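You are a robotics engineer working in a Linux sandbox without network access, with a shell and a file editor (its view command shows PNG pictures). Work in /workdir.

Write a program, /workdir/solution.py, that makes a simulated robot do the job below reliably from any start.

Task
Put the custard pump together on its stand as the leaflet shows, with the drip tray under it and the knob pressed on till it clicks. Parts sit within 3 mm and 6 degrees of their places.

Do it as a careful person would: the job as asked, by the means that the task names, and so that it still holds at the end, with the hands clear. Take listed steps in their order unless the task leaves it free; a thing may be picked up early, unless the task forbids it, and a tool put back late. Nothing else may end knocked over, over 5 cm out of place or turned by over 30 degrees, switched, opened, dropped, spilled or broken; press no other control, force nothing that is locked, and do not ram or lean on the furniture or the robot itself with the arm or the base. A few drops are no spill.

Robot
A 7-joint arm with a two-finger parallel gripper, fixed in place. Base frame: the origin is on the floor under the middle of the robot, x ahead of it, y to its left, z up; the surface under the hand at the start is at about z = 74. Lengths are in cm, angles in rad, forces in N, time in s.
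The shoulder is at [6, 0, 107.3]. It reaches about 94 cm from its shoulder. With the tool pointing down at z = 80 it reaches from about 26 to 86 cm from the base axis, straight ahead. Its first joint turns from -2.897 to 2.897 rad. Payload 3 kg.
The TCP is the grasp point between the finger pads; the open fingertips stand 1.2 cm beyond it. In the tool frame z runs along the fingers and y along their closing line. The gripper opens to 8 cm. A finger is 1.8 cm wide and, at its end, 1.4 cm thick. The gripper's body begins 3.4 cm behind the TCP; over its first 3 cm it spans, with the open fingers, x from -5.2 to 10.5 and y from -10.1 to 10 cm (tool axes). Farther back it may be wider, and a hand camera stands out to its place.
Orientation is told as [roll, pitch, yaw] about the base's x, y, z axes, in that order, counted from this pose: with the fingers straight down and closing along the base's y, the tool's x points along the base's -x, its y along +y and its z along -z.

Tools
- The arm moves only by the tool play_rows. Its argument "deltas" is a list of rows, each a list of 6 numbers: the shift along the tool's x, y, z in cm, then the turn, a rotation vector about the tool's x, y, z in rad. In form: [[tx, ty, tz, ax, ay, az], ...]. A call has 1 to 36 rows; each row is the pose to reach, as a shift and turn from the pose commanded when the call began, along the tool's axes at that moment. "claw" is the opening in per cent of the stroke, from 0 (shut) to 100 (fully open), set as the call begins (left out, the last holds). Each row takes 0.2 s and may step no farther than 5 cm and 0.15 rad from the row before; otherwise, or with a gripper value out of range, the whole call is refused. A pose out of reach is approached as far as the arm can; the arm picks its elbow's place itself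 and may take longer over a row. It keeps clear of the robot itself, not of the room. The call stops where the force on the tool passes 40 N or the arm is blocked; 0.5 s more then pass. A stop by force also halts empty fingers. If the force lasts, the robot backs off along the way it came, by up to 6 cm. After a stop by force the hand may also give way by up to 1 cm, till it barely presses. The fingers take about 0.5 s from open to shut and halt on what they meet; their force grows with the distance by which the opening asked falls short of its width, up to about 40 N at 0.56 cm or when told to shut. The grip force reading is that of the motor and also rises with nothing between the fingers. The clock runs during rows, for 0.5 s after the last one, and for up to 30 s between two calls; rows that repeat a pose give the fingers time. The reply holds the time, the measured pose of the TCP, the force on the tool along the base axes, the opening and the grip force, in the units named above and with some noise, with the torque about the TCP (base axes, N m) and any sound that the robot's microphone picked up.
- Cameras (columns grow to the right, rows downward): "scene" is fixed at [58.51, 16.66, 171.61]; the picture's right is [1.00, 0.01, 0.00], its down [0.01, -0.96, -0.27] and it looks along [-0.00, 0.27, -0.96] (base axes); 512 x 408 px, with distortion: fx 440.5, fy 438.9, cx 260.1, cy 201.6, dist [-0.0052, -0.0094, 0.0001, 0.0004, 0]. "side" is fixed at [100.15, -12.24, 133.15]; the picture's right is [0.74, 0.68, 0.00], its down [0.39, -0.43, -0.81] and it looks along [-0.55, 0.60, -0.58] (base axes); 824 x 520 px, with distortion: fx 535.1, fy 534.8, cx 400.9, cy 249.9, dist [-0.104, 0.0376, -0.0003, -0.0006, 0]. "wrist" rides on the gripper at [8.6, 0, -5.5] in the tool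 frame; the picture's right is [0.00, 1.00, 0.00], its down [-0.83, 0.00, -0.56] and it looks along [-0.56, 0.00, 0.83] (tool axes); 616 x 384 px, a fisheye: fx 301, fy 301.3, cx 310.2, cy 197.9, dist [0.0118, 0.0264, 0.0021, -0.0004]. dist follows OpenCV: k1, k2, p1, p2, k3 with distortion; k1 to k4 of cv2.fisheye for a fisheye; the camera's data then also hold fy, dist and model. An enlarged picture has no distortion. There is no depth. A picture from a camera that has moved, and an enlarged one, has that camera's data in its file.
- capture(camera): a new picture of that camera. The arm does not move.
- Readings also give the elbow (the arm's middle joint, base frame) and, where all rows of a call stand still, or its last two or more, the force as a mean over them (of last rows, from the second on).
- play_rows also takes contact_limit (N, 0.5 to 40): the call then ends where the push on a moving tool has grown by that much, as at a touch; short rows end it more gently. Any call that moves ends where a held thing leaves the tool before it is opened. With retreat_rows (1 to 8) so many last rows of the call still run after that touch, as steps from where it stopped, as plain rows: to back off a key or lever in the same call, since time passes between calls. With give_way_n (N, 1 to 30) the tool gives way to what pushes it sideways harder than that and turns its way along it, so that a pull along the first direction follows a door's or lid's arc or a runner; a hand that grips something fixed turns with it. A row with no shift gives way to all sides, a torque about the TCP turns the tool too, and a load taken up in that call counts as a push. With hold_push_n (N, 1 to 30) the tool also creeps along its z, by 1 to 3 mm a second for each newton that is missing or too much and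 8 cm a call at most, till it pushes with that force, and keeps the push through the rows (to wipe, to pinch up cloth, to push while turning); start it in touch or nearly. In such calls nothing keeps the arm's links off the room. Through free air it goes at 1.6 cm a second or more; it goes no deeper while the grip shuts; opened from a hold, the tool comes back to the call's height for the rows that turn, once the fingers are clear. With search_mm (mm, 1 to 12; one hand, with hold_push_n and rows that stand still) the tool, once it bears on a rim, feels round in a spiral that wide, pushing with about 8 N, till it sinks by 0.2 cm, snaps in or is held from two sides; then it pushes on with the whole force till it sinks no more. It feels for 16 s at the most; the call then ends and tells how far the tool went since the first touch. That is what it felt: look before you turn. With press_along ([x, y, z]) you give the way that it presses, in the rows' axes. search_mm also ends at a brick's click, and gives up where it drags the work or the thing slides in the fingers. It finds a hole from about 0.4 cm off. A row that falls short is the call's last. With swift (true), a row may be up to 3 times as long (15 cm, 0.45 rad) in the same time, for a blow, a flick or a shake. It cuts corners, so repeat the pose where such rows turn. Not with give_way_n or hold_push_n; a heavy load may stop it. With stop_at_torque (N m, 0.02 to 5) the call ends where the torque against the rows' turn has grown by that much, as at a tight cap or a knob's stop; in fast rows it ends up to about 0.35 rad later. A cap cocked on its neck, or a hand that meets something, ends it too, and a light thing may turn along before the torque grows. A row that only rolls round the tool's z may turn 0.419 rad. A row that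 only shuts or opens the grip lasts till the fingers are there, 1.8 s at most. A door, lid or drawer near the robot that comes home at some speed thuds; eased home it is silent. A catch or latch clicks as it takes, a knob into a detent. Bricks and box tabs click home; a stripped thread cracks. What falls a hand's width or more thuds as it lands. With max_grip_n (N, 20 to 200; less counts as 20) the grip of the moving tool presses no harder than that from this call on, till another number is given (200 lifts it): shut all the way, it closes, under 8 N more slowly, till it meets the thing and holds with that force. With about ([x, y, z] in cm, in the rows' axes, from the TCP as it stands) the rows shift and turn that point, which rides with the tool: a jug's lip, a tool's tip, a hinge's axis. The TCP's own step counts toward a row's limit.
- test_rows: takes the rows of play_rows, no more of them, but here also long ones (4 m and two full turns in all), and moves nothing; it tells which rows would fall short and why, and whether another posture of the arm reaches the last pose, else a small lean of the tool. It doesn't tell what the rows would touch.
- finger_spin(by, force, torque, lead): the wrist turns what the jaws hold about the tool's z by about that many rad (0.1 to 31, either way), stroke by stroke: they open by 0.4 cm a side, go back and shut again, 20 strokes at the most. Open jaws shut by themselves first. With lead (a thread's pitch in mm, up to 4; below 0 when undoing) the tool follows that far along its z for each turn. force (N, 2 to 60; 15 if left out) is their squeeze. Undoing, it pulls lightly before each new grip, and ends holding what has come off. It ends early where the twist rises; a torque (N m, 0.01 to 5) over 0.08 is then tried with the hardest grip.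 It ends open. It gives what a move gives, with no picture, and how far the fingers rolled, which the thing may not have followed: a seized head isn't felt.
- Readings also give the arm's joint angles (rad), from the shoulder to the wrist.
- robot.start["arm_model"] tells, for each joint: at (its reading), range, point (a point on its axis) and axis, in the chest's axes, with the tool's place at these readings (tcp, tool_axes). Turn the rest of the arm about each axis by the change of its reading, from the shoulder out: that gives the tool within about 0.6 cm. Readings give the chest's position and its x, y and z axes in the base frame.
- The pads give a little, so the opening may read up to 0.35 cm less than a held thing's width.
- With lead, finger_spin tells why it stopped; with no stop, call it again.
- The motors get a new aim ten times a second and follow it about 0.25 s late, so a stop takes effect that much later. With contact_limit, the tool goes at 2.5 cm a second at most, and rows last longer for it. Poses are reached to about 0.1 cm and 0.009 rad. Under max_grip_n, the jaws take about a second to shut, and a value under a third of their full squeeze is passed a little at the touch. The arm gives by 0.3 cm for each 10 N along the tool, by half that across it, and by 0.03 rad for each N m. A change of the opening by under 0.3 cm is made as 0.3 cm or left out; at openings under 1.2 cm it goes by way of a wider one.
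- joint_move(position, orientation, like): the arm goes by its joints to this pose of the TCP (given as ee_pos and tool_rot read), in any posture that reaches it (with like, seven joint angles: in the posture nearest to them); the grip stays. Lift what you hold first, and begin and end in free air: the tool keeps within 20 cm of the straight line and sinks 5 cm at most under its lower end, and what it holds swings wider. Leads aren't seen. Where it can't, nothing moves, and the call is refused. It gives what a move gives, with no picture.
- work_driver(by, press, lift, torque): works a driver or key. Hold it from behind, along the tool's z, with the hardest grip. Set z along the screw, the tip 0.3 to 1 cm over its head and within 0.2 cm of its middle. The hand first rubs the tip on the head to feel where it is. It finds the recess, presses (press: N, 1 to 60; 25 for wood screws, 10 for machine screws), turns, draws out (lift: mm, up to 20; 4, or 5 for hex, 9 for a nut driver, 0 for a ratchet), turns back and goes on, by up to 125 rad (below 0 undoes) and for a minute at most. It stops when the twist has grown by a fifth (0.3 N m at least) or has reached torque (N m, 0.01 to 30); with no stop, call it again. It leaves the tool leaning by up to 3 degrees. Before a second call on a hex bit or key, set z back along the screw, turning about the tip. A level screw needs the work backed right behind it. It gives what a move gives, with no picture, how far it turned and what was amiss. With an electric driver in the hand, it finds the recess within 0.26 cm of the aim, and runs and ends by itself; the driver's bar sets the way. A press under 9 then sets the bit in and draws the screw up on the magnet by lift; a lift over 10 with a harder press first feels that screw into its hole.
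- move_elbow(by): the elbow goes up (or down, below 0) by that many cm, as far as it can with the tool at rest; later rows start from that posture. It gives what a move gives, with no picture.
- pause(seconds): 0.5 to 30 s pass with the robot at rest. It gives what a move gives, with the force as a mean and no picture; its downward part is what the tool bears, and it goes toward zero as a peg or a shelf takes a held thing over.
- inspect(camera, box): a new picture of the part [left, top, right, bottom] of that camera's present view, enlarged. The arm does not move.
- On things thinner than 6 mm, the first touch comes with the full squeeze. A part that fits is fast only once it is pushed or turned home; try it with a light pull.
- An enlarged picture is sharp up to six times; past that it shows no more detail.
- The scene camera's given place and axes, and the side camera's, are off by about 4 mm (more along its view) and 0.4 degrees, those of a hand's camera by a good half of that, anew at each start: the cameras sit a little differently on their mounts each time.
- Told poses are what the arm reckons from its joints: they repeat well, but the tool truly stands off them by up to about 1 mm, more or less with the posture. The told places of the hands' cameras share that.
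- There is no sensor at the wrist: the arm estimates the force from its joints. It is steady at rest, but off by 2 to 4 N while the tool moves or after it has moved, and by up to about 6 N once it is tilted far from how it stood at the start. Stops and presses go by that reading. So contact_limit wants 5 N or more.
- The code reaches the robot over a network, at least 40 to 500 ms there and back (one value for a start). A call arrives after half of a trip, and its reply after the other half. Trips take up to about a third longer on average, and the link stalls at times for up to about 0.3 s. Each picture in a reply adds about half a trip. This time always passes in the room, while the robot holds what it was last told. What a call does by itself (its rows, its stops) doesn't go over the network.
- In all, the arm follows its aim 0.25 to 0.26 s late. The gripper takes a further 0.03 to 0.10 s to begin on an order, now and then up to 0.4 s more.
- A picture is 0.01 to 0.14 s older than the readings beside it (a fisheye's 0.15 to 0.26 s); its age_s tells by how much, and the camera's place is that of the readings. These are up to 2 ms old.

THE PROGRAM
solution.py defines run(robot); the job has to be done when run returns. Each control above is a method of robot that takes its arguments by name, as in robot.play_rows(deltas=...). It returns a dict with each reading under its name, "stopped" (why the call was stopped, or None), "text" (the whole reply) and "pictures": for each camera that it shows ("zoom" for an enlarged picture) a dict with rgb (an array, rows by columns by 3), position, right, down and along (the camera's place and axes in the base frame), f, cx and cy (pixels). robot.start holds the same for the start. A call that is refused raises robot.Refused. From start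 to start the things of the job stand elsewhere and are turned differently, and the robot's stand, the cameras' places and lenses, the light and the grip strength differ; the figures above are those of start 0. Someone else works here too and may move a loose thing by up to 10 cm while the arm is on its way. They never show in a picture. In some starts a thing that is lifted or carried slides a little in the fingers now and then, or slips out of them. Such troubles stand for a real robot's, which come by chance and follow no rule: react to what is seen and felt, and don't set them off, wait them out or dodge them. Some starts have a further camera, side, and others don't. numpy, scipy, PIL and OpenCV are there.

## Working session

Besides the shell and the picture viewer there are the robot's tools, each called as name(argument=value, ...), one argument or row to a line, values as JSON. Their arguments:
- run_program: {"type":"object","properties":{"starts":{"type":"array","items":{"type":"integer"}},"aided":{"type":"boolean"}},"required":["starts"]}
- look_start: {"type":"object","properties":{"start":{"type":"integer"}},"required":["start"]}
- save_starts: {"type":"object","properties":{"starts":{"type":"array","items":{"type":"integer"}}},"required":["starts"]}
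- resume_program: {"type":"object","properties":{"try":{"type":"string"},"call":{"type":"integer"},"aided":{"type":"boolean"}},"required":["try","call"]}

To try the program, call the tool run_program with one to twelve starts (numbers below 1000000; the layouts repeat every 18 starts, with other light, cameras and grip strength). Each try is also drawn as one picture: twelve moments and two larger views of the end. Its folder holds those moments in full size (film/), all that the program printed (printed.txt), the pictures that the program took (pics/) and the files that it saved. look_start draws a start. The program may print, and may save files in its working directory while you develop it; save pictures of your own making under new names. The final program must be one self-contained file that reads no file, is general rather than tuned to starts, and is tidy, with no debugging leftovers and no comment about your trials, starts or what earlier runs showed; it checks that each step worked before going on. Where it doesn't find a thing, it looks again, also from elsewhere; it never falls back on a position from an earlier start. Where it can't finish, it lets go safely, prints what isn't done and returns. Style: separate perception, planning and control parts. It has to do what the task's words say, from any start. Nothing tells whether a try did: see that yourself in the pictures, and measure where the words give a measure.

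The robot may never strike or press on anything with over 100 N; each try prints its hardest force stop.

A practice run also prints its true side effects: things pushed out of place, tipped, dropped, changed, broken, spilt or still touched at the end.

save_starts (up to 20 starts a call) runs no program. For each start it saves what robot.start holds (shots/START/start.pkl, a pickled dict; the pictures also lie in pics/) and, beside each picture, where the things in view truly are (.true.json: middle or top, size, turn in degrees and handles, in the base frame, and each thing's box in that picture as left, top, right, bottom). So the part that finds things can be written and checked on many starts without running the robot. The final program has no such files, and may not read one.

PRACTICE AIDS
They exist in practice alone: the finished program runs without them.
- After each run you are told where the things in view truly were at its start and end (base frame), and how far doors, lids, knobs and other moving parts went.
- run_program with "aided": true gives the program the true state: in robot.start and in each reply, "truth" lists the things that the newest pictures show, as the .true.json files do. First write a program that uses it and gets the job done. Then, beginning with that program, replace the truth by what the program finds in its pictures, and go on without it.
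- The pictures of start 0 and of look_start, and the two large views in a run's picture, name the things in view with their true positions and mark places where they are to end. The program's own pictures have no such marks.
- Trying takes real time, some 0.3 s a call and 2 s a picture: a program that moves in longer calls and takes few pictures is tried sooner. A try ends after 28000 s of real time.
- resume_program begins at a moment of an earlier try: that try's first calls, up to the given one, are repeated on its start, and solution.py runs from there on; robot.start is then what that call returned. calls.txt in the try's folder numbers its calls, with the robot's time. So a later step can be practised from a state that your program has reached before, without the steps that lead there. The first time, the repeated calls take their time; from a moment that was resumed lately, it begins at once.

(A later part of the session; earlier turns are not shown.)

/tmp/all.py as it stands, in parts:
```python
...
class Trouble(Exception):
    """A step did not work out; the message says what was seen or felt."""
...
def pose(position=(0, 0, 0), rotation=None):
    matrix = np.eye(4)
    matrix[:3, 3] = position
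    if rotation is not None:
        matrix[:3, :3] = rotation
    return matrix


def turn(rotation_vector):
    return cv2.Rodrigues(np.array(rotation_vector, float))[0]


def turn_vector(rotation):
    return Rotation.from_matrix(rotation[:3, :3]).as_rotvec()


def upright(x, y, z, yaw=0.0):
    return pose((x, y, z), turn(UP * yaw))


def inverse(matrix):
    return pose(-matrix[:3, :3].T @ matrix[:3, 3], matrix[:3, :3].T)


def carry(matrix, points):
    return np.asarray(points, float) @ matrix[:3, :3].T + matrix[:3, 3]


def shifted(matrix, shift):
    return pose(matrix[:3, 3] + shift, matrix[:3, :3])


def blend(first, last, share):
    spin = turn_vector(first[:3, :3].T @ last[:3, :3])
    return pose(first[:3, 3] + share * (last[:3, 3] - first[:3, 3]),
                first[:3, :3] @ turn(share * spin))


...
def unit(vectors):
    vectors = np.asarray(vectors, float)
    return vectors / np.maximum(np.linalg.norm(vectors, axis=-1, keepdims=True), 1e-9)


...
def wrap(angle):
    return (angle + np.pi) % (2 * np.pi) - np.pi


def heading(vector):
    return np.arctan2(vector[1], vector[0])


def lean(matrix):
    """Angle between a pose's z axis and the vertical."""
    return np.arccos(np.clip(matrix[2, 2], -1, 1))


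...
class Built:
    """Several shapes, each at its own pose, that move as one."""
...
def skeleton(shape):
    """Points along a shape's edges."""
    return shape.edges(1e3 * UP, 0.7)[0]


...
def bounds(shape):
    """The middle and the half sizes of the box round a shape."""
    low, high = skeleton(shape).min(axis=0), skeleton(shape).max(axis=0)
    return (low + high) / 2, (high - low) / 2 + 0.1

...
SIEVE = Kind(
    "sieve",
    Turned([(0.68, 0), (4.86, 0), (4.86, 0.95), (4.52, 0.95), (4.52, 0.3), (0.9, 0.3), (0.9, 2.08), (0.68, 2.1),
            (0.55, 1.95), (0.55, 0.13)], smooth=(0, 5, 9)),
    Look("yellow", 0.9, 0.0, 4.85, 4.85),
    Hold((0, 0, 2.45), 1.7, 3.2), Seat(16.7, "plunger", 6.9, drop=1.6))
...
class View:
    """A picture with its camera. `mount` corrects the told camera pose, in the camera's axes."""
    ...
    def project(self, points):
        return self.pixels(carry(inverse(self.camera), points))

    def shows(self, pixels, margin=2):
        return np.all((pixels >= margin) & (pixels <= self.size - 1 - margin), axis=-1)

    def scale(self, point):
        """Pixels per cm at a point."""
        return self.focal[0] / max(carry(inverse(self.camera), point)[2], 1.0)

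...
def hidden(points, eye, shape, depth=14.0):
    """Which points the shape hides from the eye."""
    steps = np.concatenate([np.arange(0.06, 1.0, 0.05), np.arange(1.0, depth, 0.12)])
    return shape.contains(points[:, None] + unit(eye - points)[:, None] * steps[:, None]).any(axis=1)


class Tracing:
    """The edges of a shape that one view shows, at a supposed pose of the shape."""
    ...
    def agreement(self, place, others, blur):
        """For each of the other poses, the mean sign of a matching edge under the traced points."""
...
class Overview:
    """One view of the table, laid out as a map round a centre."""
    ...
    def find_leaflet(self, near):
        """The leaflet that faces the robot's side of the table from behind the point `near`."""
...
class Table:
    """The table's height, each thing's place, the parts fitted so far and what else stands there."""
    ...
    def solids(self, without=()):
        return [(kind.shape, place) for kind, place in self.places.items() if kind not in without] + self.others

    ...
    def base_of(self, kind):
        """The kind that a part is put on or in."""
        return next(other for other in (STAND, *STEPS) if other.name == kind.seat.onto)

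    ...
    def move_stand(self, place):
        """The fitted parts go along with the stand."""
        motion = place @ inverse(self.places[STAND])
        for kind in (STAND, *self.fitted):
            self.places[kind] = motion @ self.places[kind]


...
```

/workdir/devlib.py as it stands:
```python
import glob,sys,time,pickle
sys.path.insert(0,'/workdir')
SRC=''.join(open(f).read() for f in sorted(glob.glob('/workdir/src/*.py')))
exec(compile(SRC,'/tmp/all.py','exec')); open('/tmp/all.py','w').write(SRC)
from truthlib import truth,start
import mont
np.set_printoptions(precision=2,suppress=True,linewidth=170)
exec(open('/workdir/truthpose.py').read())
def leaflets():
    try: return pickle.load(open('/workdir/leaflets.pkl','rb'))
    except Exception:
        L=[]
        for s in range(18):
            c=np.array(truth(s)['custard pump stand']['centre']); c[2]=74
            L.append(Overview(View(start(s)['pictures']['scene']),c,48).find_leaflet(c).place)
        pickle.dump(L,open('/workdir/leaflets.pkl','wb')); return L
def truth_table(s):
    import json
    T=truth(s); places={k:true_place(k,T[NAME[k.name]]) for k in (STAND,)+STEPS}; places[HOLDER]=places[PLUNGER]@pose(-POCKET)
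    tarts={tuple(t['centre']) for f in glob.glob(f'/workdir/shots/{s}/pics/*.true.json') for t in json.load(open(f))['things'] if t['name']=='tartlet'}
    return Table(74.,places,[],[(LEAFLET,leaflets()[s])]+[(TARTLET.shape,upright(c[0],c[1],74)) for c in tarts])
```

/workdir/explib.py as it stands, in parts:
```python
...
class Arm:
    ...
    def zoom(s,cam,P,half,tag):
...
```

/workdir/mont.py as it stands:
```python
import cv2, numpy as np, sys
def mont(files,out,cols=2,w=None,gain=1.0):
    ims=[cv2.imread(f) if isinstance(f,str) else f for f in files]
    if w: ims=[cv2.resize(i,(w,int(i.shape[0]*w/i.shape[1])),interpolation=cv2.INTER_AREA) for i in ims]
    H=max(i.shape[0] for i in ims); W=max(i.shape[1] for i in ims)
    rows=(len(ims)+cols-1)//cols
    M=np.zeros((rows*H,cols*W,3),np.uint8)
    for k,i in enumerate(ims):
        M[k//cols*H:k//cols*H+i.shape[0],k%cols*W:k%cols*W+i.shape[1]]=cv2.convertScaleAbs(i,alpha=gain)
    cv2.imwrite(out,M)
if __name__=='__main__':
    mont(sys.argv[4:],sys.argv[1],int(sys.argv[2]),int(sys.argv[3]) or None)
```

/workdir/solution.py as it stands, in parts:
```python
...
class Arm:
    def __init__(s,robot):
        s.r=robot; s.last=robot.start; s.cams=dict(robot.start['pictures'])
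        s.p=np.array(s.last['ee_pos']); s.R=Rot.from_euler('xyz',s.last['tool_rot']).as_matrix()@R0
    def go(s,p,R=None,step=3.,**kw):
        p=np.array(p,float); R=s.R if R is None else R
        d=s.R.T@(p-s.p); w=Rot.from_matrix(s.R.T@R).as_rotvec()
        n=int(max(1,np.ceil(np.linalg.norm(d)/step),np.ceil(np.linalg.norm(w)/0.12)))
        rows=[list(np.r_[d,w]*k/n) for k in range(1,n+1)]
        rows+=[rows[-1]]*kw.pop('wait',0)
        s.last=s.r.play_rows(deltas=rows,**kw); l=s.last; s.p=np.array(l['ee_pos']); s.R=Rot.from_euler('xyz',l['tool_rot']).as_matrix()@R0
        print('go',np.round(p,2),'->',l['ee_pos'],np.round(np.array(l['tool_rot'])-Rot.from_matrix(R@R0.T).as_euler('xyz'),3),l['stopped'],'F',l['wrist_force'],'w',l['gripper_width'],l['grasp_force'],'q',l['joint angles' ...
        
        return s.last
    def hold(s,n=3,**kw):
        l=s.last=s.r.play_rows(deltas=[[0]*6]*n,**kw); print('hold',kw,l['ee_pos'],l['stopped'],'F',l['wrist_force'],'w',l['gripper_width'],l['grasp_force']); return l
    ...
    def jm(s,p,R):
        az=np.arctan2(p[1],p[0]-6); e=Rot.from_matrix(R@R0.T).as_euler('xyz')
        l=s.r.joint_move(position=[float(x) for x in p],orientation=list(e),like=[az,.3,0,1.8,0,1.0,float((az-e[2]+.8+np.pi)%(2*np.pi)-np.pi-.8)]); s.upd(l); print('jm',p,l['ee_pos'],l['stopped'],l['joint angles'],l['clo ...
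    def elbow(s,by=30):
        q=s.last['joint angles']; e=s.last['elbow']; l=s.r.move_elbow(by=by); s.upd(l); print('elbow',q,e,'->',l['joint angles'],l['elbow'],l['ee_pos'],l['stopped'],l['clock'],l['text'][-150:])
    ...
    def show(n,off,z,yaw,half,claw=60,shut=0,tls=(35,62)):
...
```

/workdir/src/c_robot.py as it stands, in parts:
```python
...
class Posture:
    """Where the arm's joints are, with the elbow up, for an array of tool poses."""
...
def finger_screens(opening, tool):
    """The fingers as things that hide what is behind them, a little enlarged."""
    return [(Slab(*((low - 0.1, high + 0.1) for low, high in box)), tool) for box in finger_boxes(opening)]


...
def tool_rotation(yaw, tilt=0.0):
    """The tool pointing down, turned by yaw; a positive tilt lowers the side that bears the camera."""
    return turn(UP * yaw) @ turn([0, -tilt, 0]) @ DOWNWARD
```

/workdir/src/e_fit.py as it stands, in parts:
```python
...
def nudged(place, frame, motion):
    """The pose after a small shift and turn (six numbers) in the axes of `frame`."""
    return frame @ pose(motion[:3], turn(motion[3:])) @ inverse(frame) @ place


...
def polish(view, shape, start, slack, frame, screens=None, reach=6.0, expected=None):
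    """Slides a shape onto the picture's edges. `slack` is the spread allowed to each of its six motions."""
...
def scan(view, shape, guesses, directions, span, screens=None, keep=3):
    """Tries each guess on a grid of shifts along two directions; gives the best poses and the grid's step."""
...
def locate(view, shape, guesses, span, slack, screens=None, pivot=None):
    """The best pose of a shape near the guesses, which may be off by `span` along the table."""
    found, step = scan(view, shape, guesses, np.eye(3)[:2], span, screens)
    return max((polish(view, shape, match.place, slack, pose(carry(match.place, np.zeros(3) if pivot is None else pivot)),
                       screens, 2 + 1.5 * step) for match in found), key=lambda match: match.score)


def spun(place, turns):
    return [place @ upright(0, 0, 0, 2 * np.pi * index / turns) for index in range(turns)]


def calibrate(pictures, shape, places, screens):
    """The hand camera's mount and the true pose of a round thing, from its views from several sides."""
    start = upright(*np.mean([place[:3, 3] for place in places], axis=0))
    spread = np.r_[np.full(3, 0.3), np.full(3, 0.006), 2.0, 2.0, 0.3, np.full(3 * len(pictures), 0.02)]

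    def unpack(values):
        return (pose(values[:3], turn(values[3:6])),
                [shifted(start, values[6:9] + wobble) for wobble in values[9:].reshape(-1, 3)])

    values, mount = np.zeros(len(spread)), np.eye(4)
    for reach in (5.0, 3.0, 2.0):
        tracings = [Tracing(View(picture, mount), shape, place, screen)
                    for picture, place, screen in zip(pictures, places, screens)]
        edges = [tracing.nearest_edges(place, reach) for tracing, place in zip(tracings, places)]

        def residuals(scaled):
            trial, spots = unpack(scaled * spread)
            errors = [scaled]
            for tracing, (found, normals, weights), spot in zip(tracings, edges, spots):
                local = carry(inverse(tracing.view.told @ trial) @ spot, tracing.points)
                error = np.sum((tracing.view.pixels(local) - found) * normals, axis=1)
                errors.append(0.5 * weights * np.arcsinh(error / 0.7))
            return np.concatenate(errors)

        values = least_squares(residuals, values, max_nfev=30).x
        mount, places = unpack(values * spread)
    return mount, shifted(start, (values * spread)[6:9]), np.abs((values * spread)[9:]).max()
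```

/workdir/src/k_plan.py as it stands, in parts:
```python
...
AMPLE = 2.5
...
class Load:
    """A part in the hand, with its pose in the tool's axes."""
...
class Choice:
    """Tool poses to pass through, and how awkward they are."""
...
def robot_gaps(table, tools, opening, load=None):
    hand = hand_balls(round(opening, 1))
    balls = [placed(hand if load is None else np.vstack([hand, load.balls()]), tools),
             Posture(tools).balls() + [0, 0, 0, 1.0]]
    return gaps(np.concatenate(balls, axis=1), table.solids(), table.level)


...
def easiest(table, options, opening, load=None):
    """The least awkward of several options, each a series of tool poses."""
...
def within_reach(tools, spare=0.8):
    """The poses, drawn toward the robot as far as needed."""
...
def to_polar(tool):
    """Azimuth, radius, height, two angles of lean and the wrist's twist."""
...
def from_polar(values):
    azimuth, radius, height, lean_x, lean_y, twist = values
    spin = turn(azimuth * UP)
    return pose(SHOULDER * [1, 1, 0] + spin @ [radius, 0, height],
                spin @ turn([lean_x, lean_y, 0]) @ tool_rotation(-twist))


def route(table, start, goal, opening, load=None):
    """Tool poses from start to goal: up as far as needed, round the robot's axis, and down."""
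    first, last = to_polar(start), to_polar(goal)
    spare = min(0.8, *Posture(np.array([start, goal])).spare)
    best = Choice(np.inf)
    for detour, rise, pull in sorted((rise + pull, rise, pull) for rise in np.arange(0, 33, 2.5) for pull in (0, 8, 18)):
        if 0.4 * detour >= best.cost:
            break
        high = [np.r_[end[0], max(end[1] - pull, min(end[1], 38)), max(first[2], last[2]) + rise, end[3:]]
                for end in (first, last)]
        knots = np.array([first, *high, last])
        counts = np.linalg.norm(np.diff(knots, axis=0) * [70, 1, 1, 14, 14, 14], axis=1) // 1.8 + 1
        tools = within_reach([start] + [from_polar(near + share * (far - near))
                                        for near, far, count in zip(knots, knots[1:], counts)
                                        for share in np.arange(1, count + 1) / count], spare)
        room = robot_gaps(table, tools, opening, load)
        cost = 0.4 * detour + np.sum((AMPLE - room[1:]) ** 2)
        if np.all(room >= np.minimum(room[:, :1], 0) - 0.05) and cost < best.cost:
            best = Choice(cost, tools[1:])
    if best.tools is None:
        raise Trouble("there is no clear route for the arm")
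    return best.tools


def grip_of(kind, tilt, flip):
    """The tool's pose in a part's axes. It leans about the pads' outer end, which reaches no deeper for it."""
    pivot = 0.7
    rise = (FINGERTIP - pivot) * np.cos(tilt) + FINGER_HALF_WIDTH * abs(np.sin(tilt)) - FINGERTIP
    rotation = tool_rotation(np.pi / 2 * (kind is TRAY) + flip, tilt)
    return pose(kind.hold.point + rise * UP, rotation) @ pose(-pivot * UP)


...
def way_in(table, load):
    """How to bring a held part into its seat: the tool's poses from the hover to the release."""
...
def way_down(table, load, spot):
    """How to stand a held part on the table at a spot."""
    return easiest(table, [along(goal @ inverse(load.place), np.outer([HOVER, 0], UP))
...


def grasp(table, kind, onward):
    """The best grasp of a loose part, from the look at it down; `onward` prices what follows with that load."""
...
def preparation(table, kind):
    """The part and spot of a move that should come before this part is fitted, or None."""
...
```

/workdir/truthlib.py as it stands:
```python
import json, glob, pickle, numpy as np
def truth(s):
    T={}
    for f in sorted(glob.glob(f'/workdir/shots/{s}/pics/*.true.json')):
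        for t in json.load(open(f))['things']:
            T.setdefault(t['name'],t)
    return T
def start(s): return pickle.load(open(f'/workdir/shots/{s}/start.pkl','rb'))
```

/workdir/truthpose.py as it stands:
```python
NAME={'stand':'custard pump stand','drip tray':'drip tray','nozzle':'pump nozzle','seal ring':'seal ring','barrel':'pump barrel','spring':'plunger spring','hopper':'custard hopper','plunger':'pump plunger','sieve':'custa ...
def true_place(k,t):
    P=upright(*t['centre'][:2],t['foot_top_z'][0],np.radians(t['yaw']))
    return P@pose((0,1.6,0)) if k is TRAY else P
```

```bash
cd /workdir && cat > src/m_arm.py <<'EOF'


# ======================================================================================
# Control: the arm and its gripper
# ======================================================================================

class Arm:
    """Moves the tool through poses given in the base frame."""

    ROW_TURN = 0.1
    ROWS = 28

    def __init__(self, robot):
        self.robot, self.opening = robot, STROKE
        self._note(robot.start)
        self.aim = self.tool

    def _note(self, reply):
        self.reply, self.width = reply, reply["gripper_width"]
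        self.tool = pose(reply["ee_pos"], Rotation.from_euler("xyz", reply["tool_rot"]).as_matrix() @ DOWNWARD)

    def play(self, tools, **options):
        """Plays one row for each pose; tells whether the last was reached without a stop."""
        rows = [np.r_[step[:3, 3], turn_vector(step)].tolist() for step in inverse(self.aim) @ np.array(tools)]
        self._note(self.robot.play_rows(deltas=rows, **options))
        distance, angle = gap(tools[-1], self.tool)
        arrived = not self.reply["stopped"] and "out of reach" not in self.reply["text"] and distance < 1.0 and angle < 0.06
        self.aim = tools[-1] if arrived else self.tool
        return arrived

    def follow(self, tools, stride=3.5, **options):
        """Goes through the poses at `stride` a row, easing in and out; False if something stopped it."""
        tools = [self.aim, *tools]
        sizes = [max(distance / stride, angle / self.ROW_TURN, 1e-6) for distance, angle in map(gap, tools, tools[1:])]
        marks = np.r_[0, np.cumsum(sizes)]
        ends = np.linspace(0, marks[-1], int(marks[-1] / self.ROWS) + 2)
        for begin, end in zip(ends, ends[1:]):
            count = int(end - begin) + (3 if stride > 1 else 1)
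            speeds = np.minimum(np.minimum(np.arange(1, count + 1), np.arange(count, 0, -1)), 3 if stride > 1 else 1)
            spots = np.interp(begin + (end - begin) * np.cumsum(speeds) / speeds.sum(), marks, np.arange(len(marks)))
            indices = np.minimum(np.int32(spots), len(tools) - 2)
            rows = [blend(tools[index], tools[index + 1], spot - index) for index, spot in zip(indices, spots)]
            if not self.play(rows + rows[-1:], **options):
                return False
        return True

    def move(self, tools, stride=3.5):
        if not self.follow(tools, stride):
            raise Trouble(f"the arm stopped on its way ({self.reply['stopped'] or 'out of reach'})")

    def feel(self, tools, stride=0.45, limit=7):
        """Moves slowly and stops at a touch; tells whether it got through without one."""
        return self.follow(tools, stride, contact_limit=limit)

    def rise(self, height, stride=1.5):
        self.move(within_reach([shifted(self.aim, height * UP)], min(0.8, Posture(self.aim[None]).spare[0])), stride)

    def set_opening(self, opening):
        self.opening = opening
        self.play([self.aim], claw=100 * opening / STROKE)

    def press(self, force, **options):
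        """Pushes straight down with a force, where the tool is."""
        self.play([self.aim] * 10, hold_push_n=force, press_along=(-self.aim[2, :3]).tolist(), **options)
        self.aim = self.tool

    def straighten_elbow(self):
        """Puts the elbow back on top if it has drifted; the hand must be well clear of everything."""
        posture = Posture(self.aim[None])
        if np.linalg.norm(posture.elbow[0] - self.reply["elbow"]) > 6:
            self._note(self.robot.joint_move(
                position=self.aim[:3, 3].tolist(), like=posture.joints[0].tolist(),
                orientation=Rotation.from_matrix(self.aim[:3, :3] @ DOWNWARD).as_euler("xyz").tolist()))
            self.aim = self.tool
EOF
cat > src/h_eyes.py <<'EOF'


# ======================================================================================
# Perception: taking pictures and measuring single things
# ======================================================================================

class Eyes:
    """The cameras, with the corrections found for their mounts."""

    def __init__(self, robot, arm):
        self.robot, self.arm = robot, arm
        self.lenses = robot.start["pictures"]
        self.mounts = {camera: np.eye(4) for camera in self.lenses}
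        self.on_tool = inverse(arm.tool) @ View(self.lenses["wrist"]).told

    def lens(self, camera, tool=None):
        """A view without a fresh picture, for working out what a camera would show."""
        view = View(self.lenses[camera], self.mounts[camera])
        if camera == "wrist":
            view.camera = (self.arm.tool if tool is None else tool) @ self.on_tool @ self.mounts[camera]
        return view

    def wide(self, camera):
        return View(self.robot.capture(camera=camera)["pictures"][camera], self.mounts[camera])

    def picture_of(self, camera, points, margin):
        """An enlarged picture of points, with a margin in cm round them."""
        lens = self.lens(camera)
        pixels = np.clip(lens.project(points), 0, lens.size)
        low, high = pixels.min(axis=0), pixels.max(axis=0)
        half = np.clip((high - low).max() / 2 + margin * lens.scale(np.mean(points, axis=0)), 24, lens.size.min() / 2)
        middle = np.clip((low + high) / 2, half, lens.size - half)
        box = np.int32(np.r_[middle - half, middle + half]).tolist()
        return self.robot.inspect(camera=camera, box=box)["pictures"]["zoom"]

    def close(self, camera, shape, place, margin):
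        return View(self.picture_of(camera, carry(place, skeleton(shape)), margin), self.mounts[camera])

    def screens(self, view, solids, point):
        """Those of the solids and fingers that may hide something near a point from a view."""
        ray = point + np.outer(np.arange(0, 25, 1.5), unit(view.eye - point))
        near = [(shape, place) for shape, place in solids + finger_screens(self.arm.width, self.arm.tool)
                if shape.distance(carry(inverse(place), ray)).min() < 7.5]
        return Built(*near) if near else None


def turns_of(kind, place):
    """The poses to try for a thing whose turn about its axis shows but is not known."""
    return spun(place, 8) if kind is SPRING else [place]


def measure_standing(view, kind, place, span, screens):
    """Fits a thing that stands upright near a place."""
    turning = 0.4 if kind is SPRING else 0.1 * (kind.look.turns > 1)
    return locate(view, kind.shape, turns_of(kind, place), span, np.array([1, 1, 0.03, 0, 0, turning]), screens)


def measure_held(view, load, tool, screens, expected_score):
    """Fits a part in the hand, which may have slid along the pads or swung between them."""
    start = tool @ load.place
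    near = polish(view, load.kind.shape, start, np.array([0.1, 0.1, 0.1, 0.004, 0.012, 0.004]), tool, screens, 12.0)
    if near.score > 0.85 * expected_score:
        return near
    guesses = [nudged(start, tool, np.array([0, 0, 0, 0, swing, 0])) for swing in (0, -0.12, 0.12, -0.3, 0.3, -0.5, 0.5)]
    found, step = scan(view, load.kind.shape, guesses, tool[:3, [0, 2]].T, 1.4, screens, keep=4)
    far = max((polish(view, load.kind.shape, match.place, np.array([0.4, 0.1, 0.4, 0.01, 0.1, 0.01]), tool, screens,
                      2 + 1.5 * step) for match in found), key=lambda match: match.score)
    return far if far.score > near.score + 0.03 else near
EOF
cat > src/p_job.py <<'EOF'


# ======================================================================================
# The job
# ======================================================================================

class Job:
    def __init__(self, robot):
        self.arm = Arm(robot)
        self.eyes = Eyes(robot, self.arm)
        self.table = None
        self.load = None
        self.held_score = 0.0

    def travel(self, goal):
        self.arm.move(route(self.table, self.arm.aim, goal, self.arm.opening, self.load))

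    def screens(self, view, kind, place):
        held = [] if self.load is None or self.load.kind is kind else [(self.load.kind.shape, self.arm.tool @ self.load.place)]
        return self.eyes.screens(view, self.table.solids([kind]) + held, carry(place, bounds(kind.shape)[0]))

    def calibrate(self):
        """Finds the hand camera's mount from views of a big round part from several sides."""
        plans = []
        for kind in (LID, SIEVE):
            over = self.table.places[kind][:3, 3] + (LOOK_HEIGHT + 4) * UP
            azimuth = heading(over - SHOULDER)
            choices = [easiest(self.table, [[pose(over + lift * UP, tool_rotation(azimuth - twist, tilt))]
                                            for lift in (0, 3, 6)], STROKE)
                       for twist, tilt in ((1.2, 0), (-0.4, 0), (0, -0.4), (-2.0, 0), (-3.1, 0))]
            plans.append((sum(min(choice.cost, 20) for choice in choices), kind, choices))
        _, kind, choices = min(plans, key=lambda plan: plan[0])
        pictures, places, screens = [], [], []
        for choice in choices:
            if choice.tools is not None:
                self.travel(choice.tools[0])
                place = self.table.places[kind]
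                pictures.append(self.eyes.picture_of("wrist", carry(place, skeleton(kind.shape)), 1.5))
                view = View(pictures[-1])
                screens.append(self.screens(view, kind, place))
                places.append(locate(view, kind.shape, [place], 1.5, np.array([1, 1, 0.3, 0, 0, 0]), screens[-1]).place)
        mount, place, wobble = calibrate(pictures, kind.shape, places, screens, self.table.level)
        self.eyes.mounts["wrist"] = mount
        self.table.places[kind] = place
        self.table.level = place[2, 3]

    def look_at(self, kind, span=1.2):
        place = self.table.places[kind]
        view = self.eyes.close("wrist", kind.shape, place, span + 0.4)
        match = measure_standing(view, kind, place, span, self.screens(view, kind, place))
        if match.score < 0.15:
            raise Trouble(f"the {kind.name} is not where it was")
        return match.place

    def pick(self, kind, onward):
        tools = grasp(self.table, kind, onward).tools
        if tools is None:
            raise Trouble(f"the {kind.name} cannot be reached")
        self.arm.set_opening(kind.hold.opening)
        self.travel(tools[0])
        before, place = self.table.places[kind], self.look_at(kind)
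        self.table.places[kind] = place
        tools = (place @ inverse(before) if kind is TRAY else pose(place[:3, 3] - before[:3, 3])) @ tools
        self.arm.move([shifted(tools[-1], 4.5 * UP)], 1.5)
        if not self.arm.feel(tools[-1:]):
            raise Trouble(f"the hand met something on its way down to the {kind.name}")
        self.arm.set_opening(kind.hold.squeeze_to)
        if abs(self.arm.width - kind.hold.width) > 0.3:
            raise Trouble(f"the fingers did not close on the {kind.name}")
        self.arm.opening = self.arm.width
        self.load, self.held_score = Load(kind, inverse(self.arm.tool) @ self.table.places.pop(kind)), 0.0
        self.check_load()
        self.arm.rise(3.5, 0.8)

    def check_load(self):
        kind, tool = self.load.kind, self.arm.tool
        view = self.eyes.close("wrist", kind.shape, tool @ self.load.place, 1.0)
        match = measure_held(view, self.load, tool, Built(*finger_screens(self.arm.width, tool)), self.held_score)
        self.held_score = max(self.held_score, match.score)
        self.load = Load(kind, inverse(tool) @ match.place)

    def let_go(self, height):
        kind = self.load.kind
        self.table.places[kind], self.load = self.arm.tool @ self.load.place, None
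        self.arm.set_opening(kind.hold.opening)
        self.arm.rise(height)

    def put_aside(self, kind, spot):
        self.pick(kind, lambda rest, load: way_down(rest, load, spot))
        tools = way_down(self.table, self.load, spot).tools
        self.travel(tools[0])
        self.check_load()
        tools = way_down(self.table, self.load, spot).tools
        self.arm.move(tools[:1])
        self.arm.feel([shifted(tools[-1], 0.03 * UP)], 0.3)
        self.let_go(LOOK_HEIGHT)
        self.table.places[kind] = self.look_at(kind)

    def sighting_pose(self, hover, points):
        """A pose near the hover from which the hand camera sees the points past the held part."""
        back = -unit(hover[:3, 0] * [1, 1, 0])
        best = Choice(np.inf, hover)
        for away, lift in itertools.product((0, 2, 4, 6, 8, 10), (0, 2.5, 5)):
            tool = shifted(hover, away * back + lift * UP)
            lens = self.eyes.lens("wrist", tool)
            screens = Built((self.load.kind.shape, tool @ self.load.place), *finger_screens(self.arm.width, tool))
            unseen = np.mean(hidden(points, lens.eye, screens) | ~lens.shows(lens.project(points), 8))
            cost = 30 * unseen + 0.3 * (away + lift)
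            if cost < best.cost and np.isfinite(easiest(self.table, [[tool]], self.arm.opening, self.load).cost):
                best = Choice(cost, tool)
        return best.tools

    def mouth(self, kind):
        """The point at which a part meets the one that it goes on."""
        base = self.table.base_of(kind)
        place = self.table.places[base] @ pose(HOLE * [1, 1, 0] * (base is STAND))
        height = self.table.seat(kind)[2, 3] + kind.seat.travel
        return carry(place, UP * (height - place[2, 3]) / place[2, 2])

    def measure_base(self, kind):
        base = self.table.base_of(kind)
        place = self.table.places[base]
        if base is STAND:
            self.table.move_stand(self.look_at(STAND))
        elif base is PLUNGER:
            view = View(self.eyes.picture_of("wrist", [self.mouth(kind), self.mouth(kind) - 4 * UP], 2.0), self.eyes.mounts["wrist"])
            guesses = [pose(place[:3, 3], turn([x, y, 0])) for x in np.arange(-0.12, 0.13, 0.01) for y in np.arange(-0.12, 0.13, 0.01)]
            screens = self.screens(view, base, place)
            best = Tracing(view, base.shape, place, screens).agreement(place, np.array(guesses), 4.0).argmax()
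            self.table.places[base] = polish(view, base.shape, guesses[best], np.array([0.1, 0.1, 0.03, 0.05, 0.05, 0]),
                                             pose(place[:3, 3]), screens, 10.0).place
        else:
            self.table.places[base] = self.look_at(base, 0.6)

    def fit(self, kind):
        self.pick(kind, way_in)
        hover = way_in(self.table, self.load).tools[0]
        if kind is TRAY:
            points = carry(self.table.places[STAND], skeleton(STAND.shape)[::8])
        else:
            points = np.array([carry(place, [2.0, 0, 0]) for place in spun(pose(self.mouth(kind)), 12)])
        self.travel(self.sighting_pose(hover, points))
        self.measure_base(kind)
        self.check_load()
        tools = way_in(self.table, self.load).tools
        if kind is TRAY:
            self.travel(tools[0])
            self.arm.move(tools[1:2], 1.0)
            done = self.arm.feel(tools[2:], 0.35)
        else:
            seat = self.table.seat(kind)
            aside = (self.mouth(kind) - seat[:3, 3]) * [1, 1, 0]
            over = shifted(tools[-1], aside + (kind.seat.travel - kind.seat.drop) * UP)
            self.travel(shifted(over, HOVER * UP))
            self.arm.move([shifted(over, 0.6 * UP)], 1.0)
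            trim = (self.arm.aim - self.arm.tool)[:3, 3] * [1, 1, 0]
            done = self.arm.feel([shifted(over, trim + 0.3 * UP), shifted(over, trim - 0.6 * UP), shifted(tools[-1], trim)], 0.2)
        if not done:
            raise Trouble(f"the {kind.name} met something on its way in")
        self.let_go(LOOK_HEIGHT)
        self.table.places[kind] = self.table.seat(kind)
        self.table.fitted.append(kind)
        self.eyes.close("wrist", kind.shape, self.table.places[kind], 2.0)

    def press_knob(self):
        self.arm.set_opening(0.0)
        top = carry(self.table.places[KNOB], KNOB.shape.height * UP)
        self.arm.feel([pose(top + (FINGERTIP + 0.3) * UP, self.arm.aim[:3, :3])])
        self.arm.press(28)
        self.arm.rise(8)

    def assemble(self):
        self.calibrate()
        for kind in STEPS:
            while (move := preparation(self.table, kind)) is not None:
                self.put_aside(*move)
            self.fit(kind)
            self.arm.straighten_elbow()
        self.press_knob()


def run(robot):
    job = Job(robot)
    job.survey()
    job.assemble()
EOF
python3 - <<'EOF'
s=open('src/e_fit.py').read()
s=s.replace("def calibrate(pictures, shape, places, screens):","def calibrate(pictures, shape, places, screens, level):")
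s=s.replace("start = upright(*np.mean([place[:3, 3] for place in places], axis=0))","start = upright(*np.mean([place[:2, 3] for place in places], axis=0), level)")
s=s.replace("2.0, 2.0, 0.3, np.full","2.0, 2.0, 0.1, np.full")
open('src/e_fit.py','w').write(s)
EOF
cat > debug_tail.py <<'EOF'


# ---------------- development only ----------------
import pickle, time, traceback, sys, os
np.set_printoptions(precision=2, suppress=True, linewidth=200)
TRUTH = {}
DATA = []
class Spy:
    def __init__(self, robot):
        self._r = robot; self.start = robot.start; self.Refused = robot.Refused; self.n = 0; self._t(robot.start)
    def _t(self, reply):
        for t in reply.get('truth') or []: TRUTH[t['name']] = t
    def __getattr__(self, name):
        def call(**kw):
            reply = getattr(self._r, name)(**kw); self.n += 1; self._t(reply)
            if name in ('capture', 'inspect'):
                print('  #%d %s %s' % (self.n, name, kw))
            else:
                k = {a: (np.round(b, 2).tolist()) for a, b in kw.items() if a not in ('deltas', 'like', 'orientation')}
                extra = [l for l in reply['text'].split('\n') if l.split(':')[0] not in ('clock','ee_pos','tool_rot','wrist_force','wrist_torque','gripper_width','grasp_force','joint angles','elbow','chest position','chest axes','mean force')]
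                print('  #%d %s[%d] %s t%.0f %s F%s w%.2f/%.0f q3=%.2f %s' % (self.n, name[:5], len(kw.get('deltas', [])), k or '', reply['clock'], reply['ee_pos'], reply['wrist_force'], reply['gripper_width'], reply['grasp_force'], reply['joint angles'][2], ' | '.join(extra)))
            return reply
        return call
def off(kind, place):
    t = TRUTH.get(NAME.get(kind.name))
    if t is None: return ''
    mid, half = bounds(kind.shape); c = carry(place, [0, -1.6 * (kind is TRAY), t['size'][2] / 2])
    return 'err %s tilt %.1f/%s' % (c - t['centre'], np.degrees(lean(place)), t['tilt']) + (' yaw %.1f' % np.degrees(wrap(heading(place[:, 0]) - np.radians(t['yaw']))) if kind.look.turns > 8 else '')
def shot(tag, view, shape, place, screens=None):
    im = view.rgb[:, :, ::-1].copy()
    for u in Tracing(view, shape, place, screens).pixels(place)[::2]:
        cv2.circle(im, tuple(np.int32(np.round(u * 16))), 14, (255, 0, 255), -1, cv2.LINE_AA, 4)
    cv2.putText(im, tag, (5, 22), 0, .7, (0, 255, 0), 2); cv2.imwrite('fit_%s.jpg' % tag.split(' ')[0], im)
def wrap_fn(name, after):
    f = globals()[name]
    def g(*a, **k):
        r = f(*a, **k); after(r, *a, **k); return r
    globals()[name] = g
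def wrap_m(cls, name):
    f = getattr(cls, name)
    def g(self, *a, **k):
        print('%s %s' % (name.upper(), ' '.join(x.name for x in a if isinstance(x, Kind))), '(after #%d)' % SPY.n)
        try: return f(self, *a, **k)
        except Trouble as e:
            print('TROUBLE in', name, e); raise
    setattr(cls, name, g)
def _ms(m, view, kind, place, span, screens):
    print('   standing %s %.2f moved %s %s' % (kind.name, m.score, (m.place - place)[:3, 3], off(kind, m.place)))
    shot('%03d_%s %.2f' % (SPY.n, kind.name.split()[-1], m.score), view, kind.shape, m.place, screens)
def _mh(m, view, load, tool, screens, e):
    d = inverse(tool) @ m.place; c = np.array(load.kind.hold.point)
    print('   held %s %.2f/%.2f slid %s turn %s %s' % (load.kind.name, m.score, e, carry(d, c) - carry(load.place, c), np.degrees(turn_vector(d @ inverse(load.place))), off(load.kind, m.place)))
    shot('%03d_held_%s %.2f' % (SPY.n, load.kind.name.split()[-1], m.score), view, load.kind.shape, m.place, screens)
wrap_fn('measure_standing', _ms); wrap_fn('measure_held', _mh)
wrap_fn('calibrate', lambda r, *a: print('   mount', r[0][:3, 3], np.degrees(turn_vector(r[0])), 'place', r[1][:3, 3], 'wobble %.3f' % r[2]))
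for _n in ('calibrate', 'pick', 'put_aside', 'fit', 'press_knob', 'measure_base'): wrap_m(Job, _n)
def _survey(self):
    places = {k: true_place(k, TRUTH[NAME[k.name]]) for k in (STAND,) + STEPS}
    places[HOLDER] = places[PLUNGER] @ pose(-POCKET)
    rng = np.random.default_rng(0); places = {k: shifted(p, np.r_[rng.normal(0, .25, 2), 0]) for k, p in places.items()}
    c = places[STAND][:3, 3]
    leaflet = Overview(View(self.eyes.lenses['scene']), c, 48).find_leaflet(c).place
    self.table = Table(74., places, [], [(LEAFLET, leaflet)] + [(TARTLET.shape, upright(*t['centre'][:2], 74)) for t in SPY.start['truth'] if t['name'] == 'tartlet'])
if not hasattr(Job, 'survey'): Job.survey = _survey
_run = run
def run(robot):
    global SPY
    SPY = Spy(robot); t0 = time.time()
    try: _run(SPY)
    except Exception: traceback.print_exc(file=sys.stdout)
    print('real time %.0f cpu %.0f' % (time.time() - t0, time.process_time()))
EOF
cat > build.sh <<'EOF'
#!/bin/bash
cd /workdir
cat src/*.py > solution.py
if [ "$1" != final ]; then cat truthpose.py debug_tail.py >> solution.py; fi
python3 -c "import ast;ast.parse(open('solution.py').read())" && wc -l solution.py
EOF
chmod +x build.sh; ./build.sh
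```

```text
1562 solution.py
```

run_program(
  starts=[1],
  aided=true,
)

```text
start 1: the program ran to its end; ended at 25 s after 10 calls; force stops 0; side effects: none; picture: runs/007_start1/film.png
truly, at the start (base frame, cm): custard pump stand middle [58.8, 44.6, 77.8], turned -45.0 degrees; drip tray middle [48.2, 29.8, 74.9], turned -65.0 degrees; pump nozzle middle [49.0, 50.4, 76.4], turned -123.0 degrees; seal ring middle [62.2, 25.5, 74.4], turned -151.0 degrees; pump barrel middle [83.4, 30.3, 76.6], turned 99.0 degrees; plunger spring middle [62.5, 16.6, 75.3], turned 162.0 degrees; custard hopper middle [43.6, 59.8, 77.6], turned -59.0 degrees; pump plunger middle [70.6, 31.3, 80.1], turned -40.0 degrees; custard sieve middle [27.2, 54.1, 75.0], turned -74.0 degrees; hopper lid middle [37.4, 40.5, 75.3], turned -93.0 degrees; plunger knob middle [68.5, 21.3, 75.3], turned -179.0 degrees; tartlet middle [73.8, 5.2, 75.5], turned 135.0 degrees; tartlet middle [79.8, 11.2, 75.5], turned -175.0 degrees
truly, at the end (base frame, cm): custard pump stand middle [58.8, 44.6, 77.8], turned -45.0 degrees; drip tray middle [48.2, 29.8, 74.9], turned -65.0 degrees; pump nozzle middle [49.0, 50.4, 76.4], turned -123.0 degrees; seal ring middle [62.2, 25.5, 74.4], turned -151.0 degrees; pump barrel middle [83.4, 30.3, 76.6], turned 99.0 degrees; plunger spring middle [62.5, 16.6, 75.3], turned 162.0 degrees; custard hopper middle [43.6, 59.8, 77.6], turned -59.0 degrees; pump plunger middle [70.6, 31.3, 80.1], turned -40.0 degrees; custard sieve middle [27.2, 54.1, 75.0], turned -74.0 degrees; hopper lid middle [37.4, 40.5, 75.3], turned -93.0 degrees; plunger knob middle [68.5, 21.3, 75.3], turned -179.0 degrees
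CALIBRATE  (after #0)
  #1 play_[26]  t7 [27.02, 54.01, 84.9] F[-1.2, 1.6, 0.6] w7.99/0 q3=0.48 joints allow a turn about the tool's z of: [1.571, -5.585]
  #2 inspect {'camera': 'wrist', 'box': [203, 54, 417, 269]}
  #3 play_[20]  t12 [27.0, 53.98, 84.91] F[-0.8, 0.4, 1.5] w7.99/0 q3=0.76 joints allow a turn about the tool's z of: [3.142, -3.84]
  #4 inspect {'camera': 'wrist', 'box': [202, 53, 417, 268]}
  #5 play_[11]  t15 [27.03, 54.03, 90.89] F[0.0, 1.4, 0.6] w7.99/0 q3=0.73 joints allow a turn about the tool's z of: [1.92, -4.189]
  #6 inspect {'camera': 'wrist', 'box': [234, 131, 385, 283]}
  #7 play_[26]  t21 [26.98, 54.02, 84.93] F[-0.6, 1.3, 0.5] w7.99/0 q3=1.03 joints allow a turn about the tool's z of: [4.712, -2.269]
  #8 inspect {'camera': 'wrist', 'box': [202, 52, 417, 267]}
  #9 play_[15]  t25 [27.02, 53.97, 84.93] F[-1.0, 0.9, 1.2] w7.99/0 q3=1.15 joints allow a turn about the tool's z of: [5.76, -1.222]
  #10 inspect {'camera': 'wrist', 'box': [203, 51, 418, 267]}
   mount [-0.26 -0.33  9.74] [-0.68  2.71 -0.9 ] place [27.15 53.96 75.13] wobble 0.069
FIT drip tray (after #10)
PICK drip tray (after #10)
TROUBLE in pick the drip tray cannot be reached
TROUBLE in fit the drip tray cannot be reached
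Traceback (most recent call last):
  File "solution.py", line 1560, in run
    try: _run(SPY)
         ~~~~^^^^^
  File "solution.py", line 1487, in run
    job.assemble()
    ~~~~~~~~~~~~^^
  File "solution.py", line 1479, in assemble
    self.fit(kind)
    ~~~~~~~~^^^^^^
  File "solution.py", line 1534, in g
    try: return f(self, *a, **k)
                ~^^^^^^^^^^^^^^^
  File "solution.py", line 1438, in fit
    self.pick(kind, way_in)
    ~~~~~~~~~^^^^^^^^^^^^^^
  File "solution.py", line 1534, in g
    try: return f(self, *a, **k)
                ~^^^^^^^^^^^^^^^
  File "solution.py", line 1360, in pick
    raise Trouble(f"the {kind.name} cannot be reached")
<run_path>.Trouble: the drip tray cannot be reached
real time 21 cpu 7
```

```bash
cd /workdir && cat >> devlib.py <<'EOF'
def loadpic(f):
    import json
    d=json.load(open(f[:-3]+'json')); d['rgb']=cv2.imread(f)[:,:,::-1].copy(); return d
def draw(view,shape,place,screens=None,tag=''):
    im=view.rgb[:,:,::-1].copy()
    for u in Tracing(view,shape,place,screens).pixels(place): cv2.circle(im,tuple(np.int32(np.round(u*16))),14,(255,0,255),-1,cv2.LINE_AA,4)
    cv2.putText(im,tag,(5,22),0,.7,(0,255,0),2); return im
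EOF
ls runs/007_start1/pics; cat > /tmp/d.py <<'EOF'
exec(open('/workdir/devlib.py').read())
pics=[loadpic(f) for f in sorted(glob.glob('runs/007_start1/pics/*zoom.png'))]
P=upright(27.0,54.0,74); ims=[]; places=[]
for p in pics:
    v=View(p); m=locate(v,SIEVE.shape,[P],1.5,np.array([1,1,.3,0,0,0])); print(m.score,m.place[:3,3]); places.append(m.place); ims.append(draw(v,SIEVE.shape,m.place))
mont.mont(ims,'pics/a.png',3,616)
EOF
python3 /tmp/d.py; wc -l src/*
```

```text
000_scene.json
000_scene.png
000_side.json
000_side.png
000_wrist.json
000_wrist.png
003_zoom.json
003_zoom.png
005_zoom.json
005_zoom.png
008_zoom.json
008_zoom.png
011_zoom.json
011_zoom.png
013_zoom.json
013_zoom.png
0.4621630907058716 [27.37 54.04 73.79]
0.43372705578804016 [27.29 54.09 73.83]
0.47716203331947327 [27.27 54.08 73.82]
0.44268348813056946 [27.25 53.96 73.91]
0.46014827489852905 [27.27 53.94 73.91]
   94 src/a_head.py
  206 src/b_shapes.py
  136 src/c_parts.py
  100 src/c_robot.py
  125 src/d_view.py
  101 src/e_fit.py
  102 src/f_find.py
   51 src/g_table.py
   68 src/h_eyes.py
  245 src/k_plan.py
   74 src/m_arm.py
  185 src/p_job.py
 1487 total
```

View /workdir/pics/a.png

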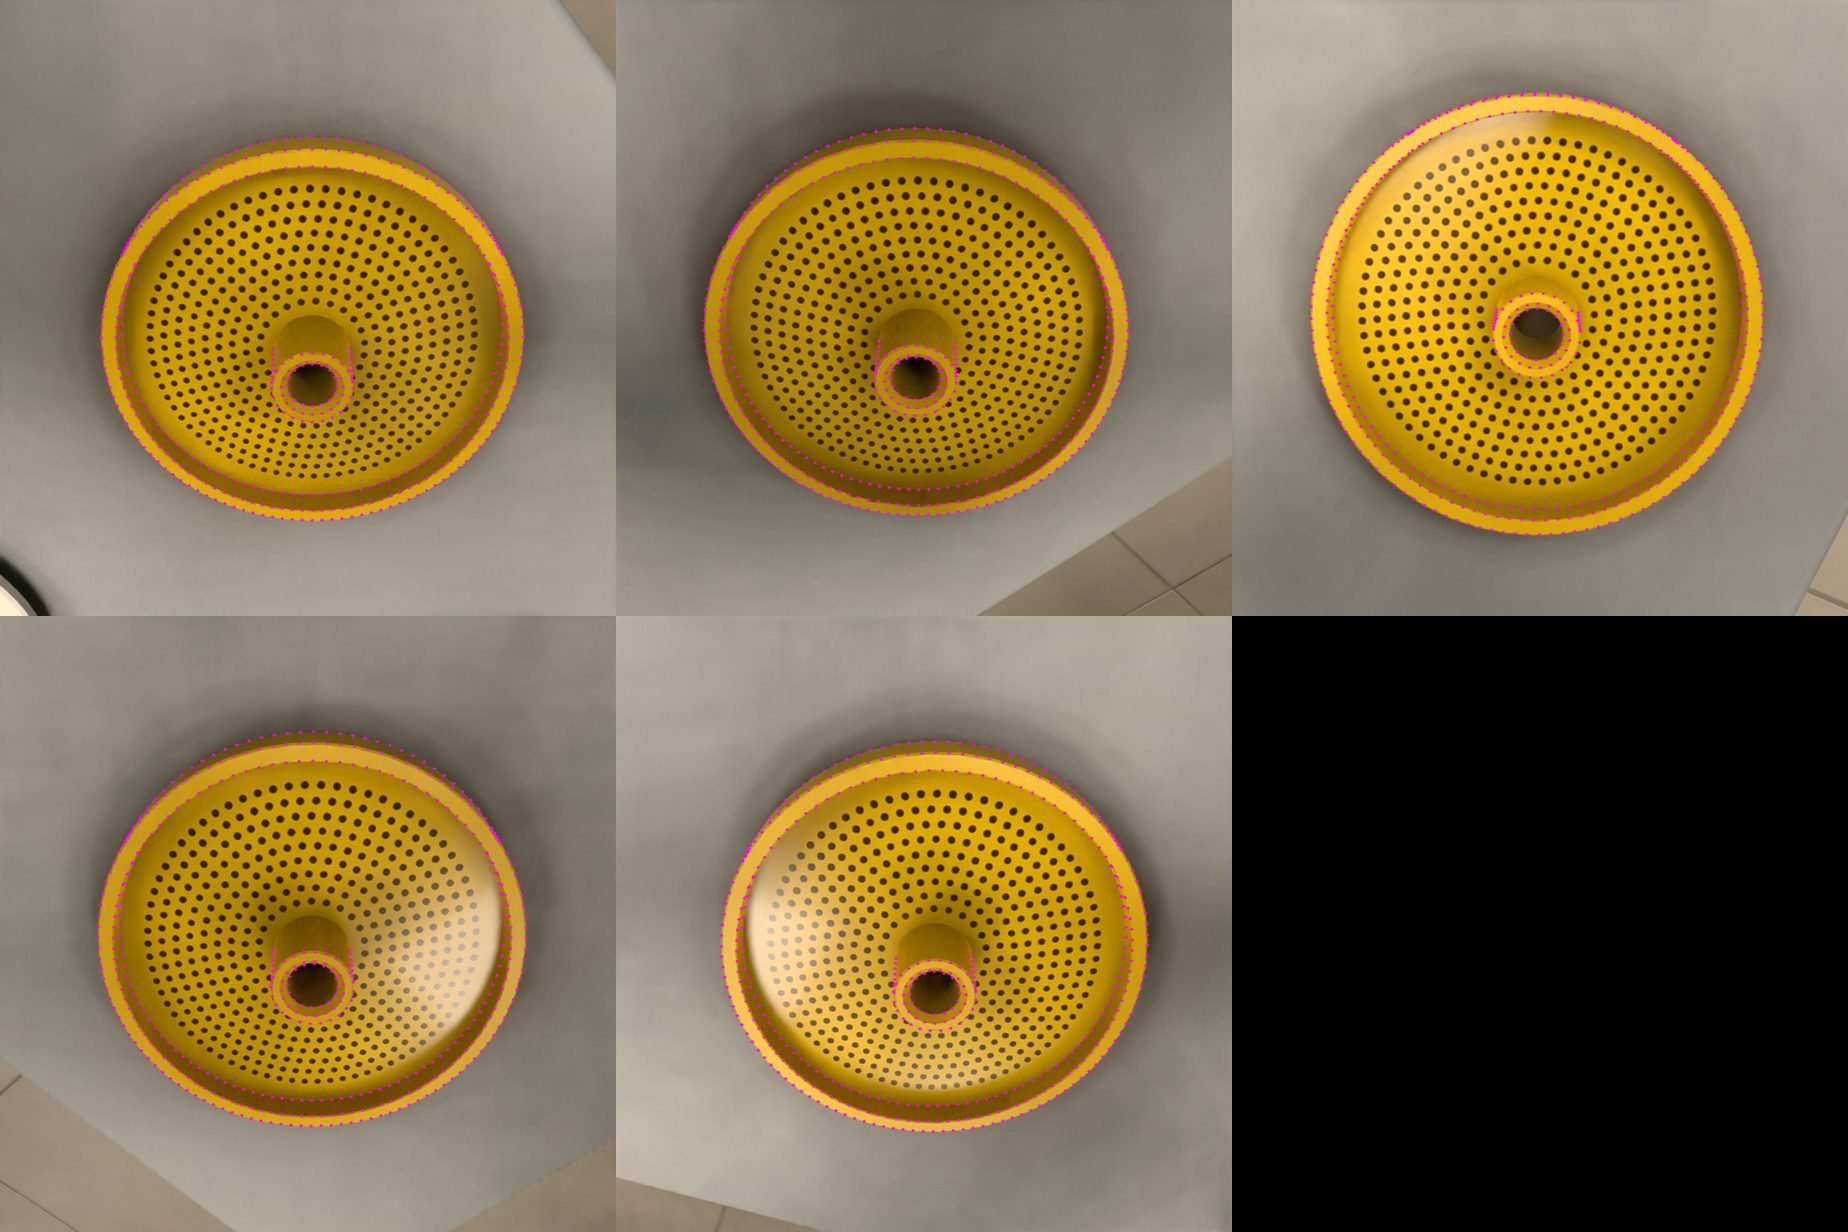

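```bash
cd /workdir && python3 - <<'EOF'
s=open('src/e_fit.py').read()
s=s.replace("start = upright(*np.mean([place[:2, 3] for place in places], axis=0), level)","start = pose([*np.mean([place[:2, 3] for place in places], axis=0), level], places[0][:3, :3])")
open('src/e_fit.py','w').write(s)
s=open('src/k_plan.py').read()
old=s[s.index("def route("):s.index("def grip_of")]
s=s.replace(old,'''def route(table, start, goal, opening, load=None):
    """Three legs of tool poses from start to goal: up as far as needed, round the robot's axis, and down."""
    first, last = to_polar(start), to_polar(goal)
    spare = min(0.8, *Posture(np.array([start, goal])).spare)
    best = Choice(np.inf)
    for detour, rise, pull in sorted((rise + pull, rise, pull) for rise in np.arange(0, 33, 2.5) for pull in (0, 8, 18)):
        if 0.4 * detour >= best.cost:
            break
        high = [np.r_[end[0], max(end[1] - pull, min(end[1], 38)), max(first[2], last[2]) + rise, end[3:]]
                for end in (first, last)]
        knots = np.array([first, *high, last])
        counts = np.int32(np.linalg.norm(np.diff(knots, axis=0) * [70, 1, 1, 14, 14, 14], axis=1) / 1.8) + 1
        tools = within_reach([start] + [from_polar(near + share * (far - near))
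                                        for near, far, count in zip(knots, knots[1:], counts)
                                        for share in np.arange(1, count + 1) / count], spare)
        room = robot_gaps(table, tools, opening, load)
        cost = 0.4 * detour + np.sum((AMPLE - room[1:]) ** 2)
        if np.all(room >= np.minimum(room[:, :1], 0) - 0.05) and cost < best.cost:
            best = Choice(cost, np.split(tools[1:], np.cumsum(counts)[:2]))
    if best.tools is None:
        raise Trouble("there is no clear route for the arm")
    return best.tools


''')
open('src/k_plan.py','w').write(s)
s=open('src/m_arm.py').read()
old=s[s.index("    def straighten_elbow"):]
s=s.replace(old,'''    def swing(self, tools):
        """Goes along the poses by the joints, in short moves that each end with the elbow on top."""
        joints = Posture(np.array([self.aim, *tools])).joints
        bent = np.r_[0, np.cumsum(np.abs(np.diff(joints[:, 1:6], axis=0)).max(axis=1))]
        stops = np.searchsorted(bent, np.linspace(0, bent[-1], int(bent[-1] / 0.45) + 2)[1:-1])
        drifted = [0] if abs(self.reply["joint angles"][2]) > 0.45 else []
        for index in [*drifted, *stops, len(tools)]:
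            goal = tools[index - 1] if index else self.aim
            self._note(self.robot.joint_move(
                position=goal[:3, 3].tolist(), like=joints[index].tolist(),
                orientation=Rotation.from_matrix(goal[:3, :3] @ DOWNWARD).as_euler("xyz").tolist()))
            self.aim = self.tool
            if self.reply["stopped"]:
                raise Trouble(f"the arm stopped on its way ({self.reply['stopped']})")
''')
open('src/m_arm.py','w').write(s)
s=open('src/p_job.py').read()
s=s.replace('''        self.arm.move(route(self.table, self.arm.aim, goal, self.arm.opening, self.load))
''','''        up, across, down = route(self.table, self.arm.aim, goal, self.arm.opening, self.load)
        if self.load is not None or len(across) < 5:
            self.arm.move([*up, *across, *down])
            return
        if len(up) > 1:
            self.arm.move(up)
        self.arm.swing(across)
        if len(down) > 1:
            self.arm.move(down)
''').replace("            self.arm.straighten_elbow()\n","")
open('src/p_job.py','w').write(s)
s=open('debug_tail.py').read()
s=s.replace("'mean force')]","'mean force',\"joints allow a turn about the tool's z of\")]")
open('debug_tail.py','w').write(s)
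EOF
./build.sh
```

```text
1575 solution.py
```

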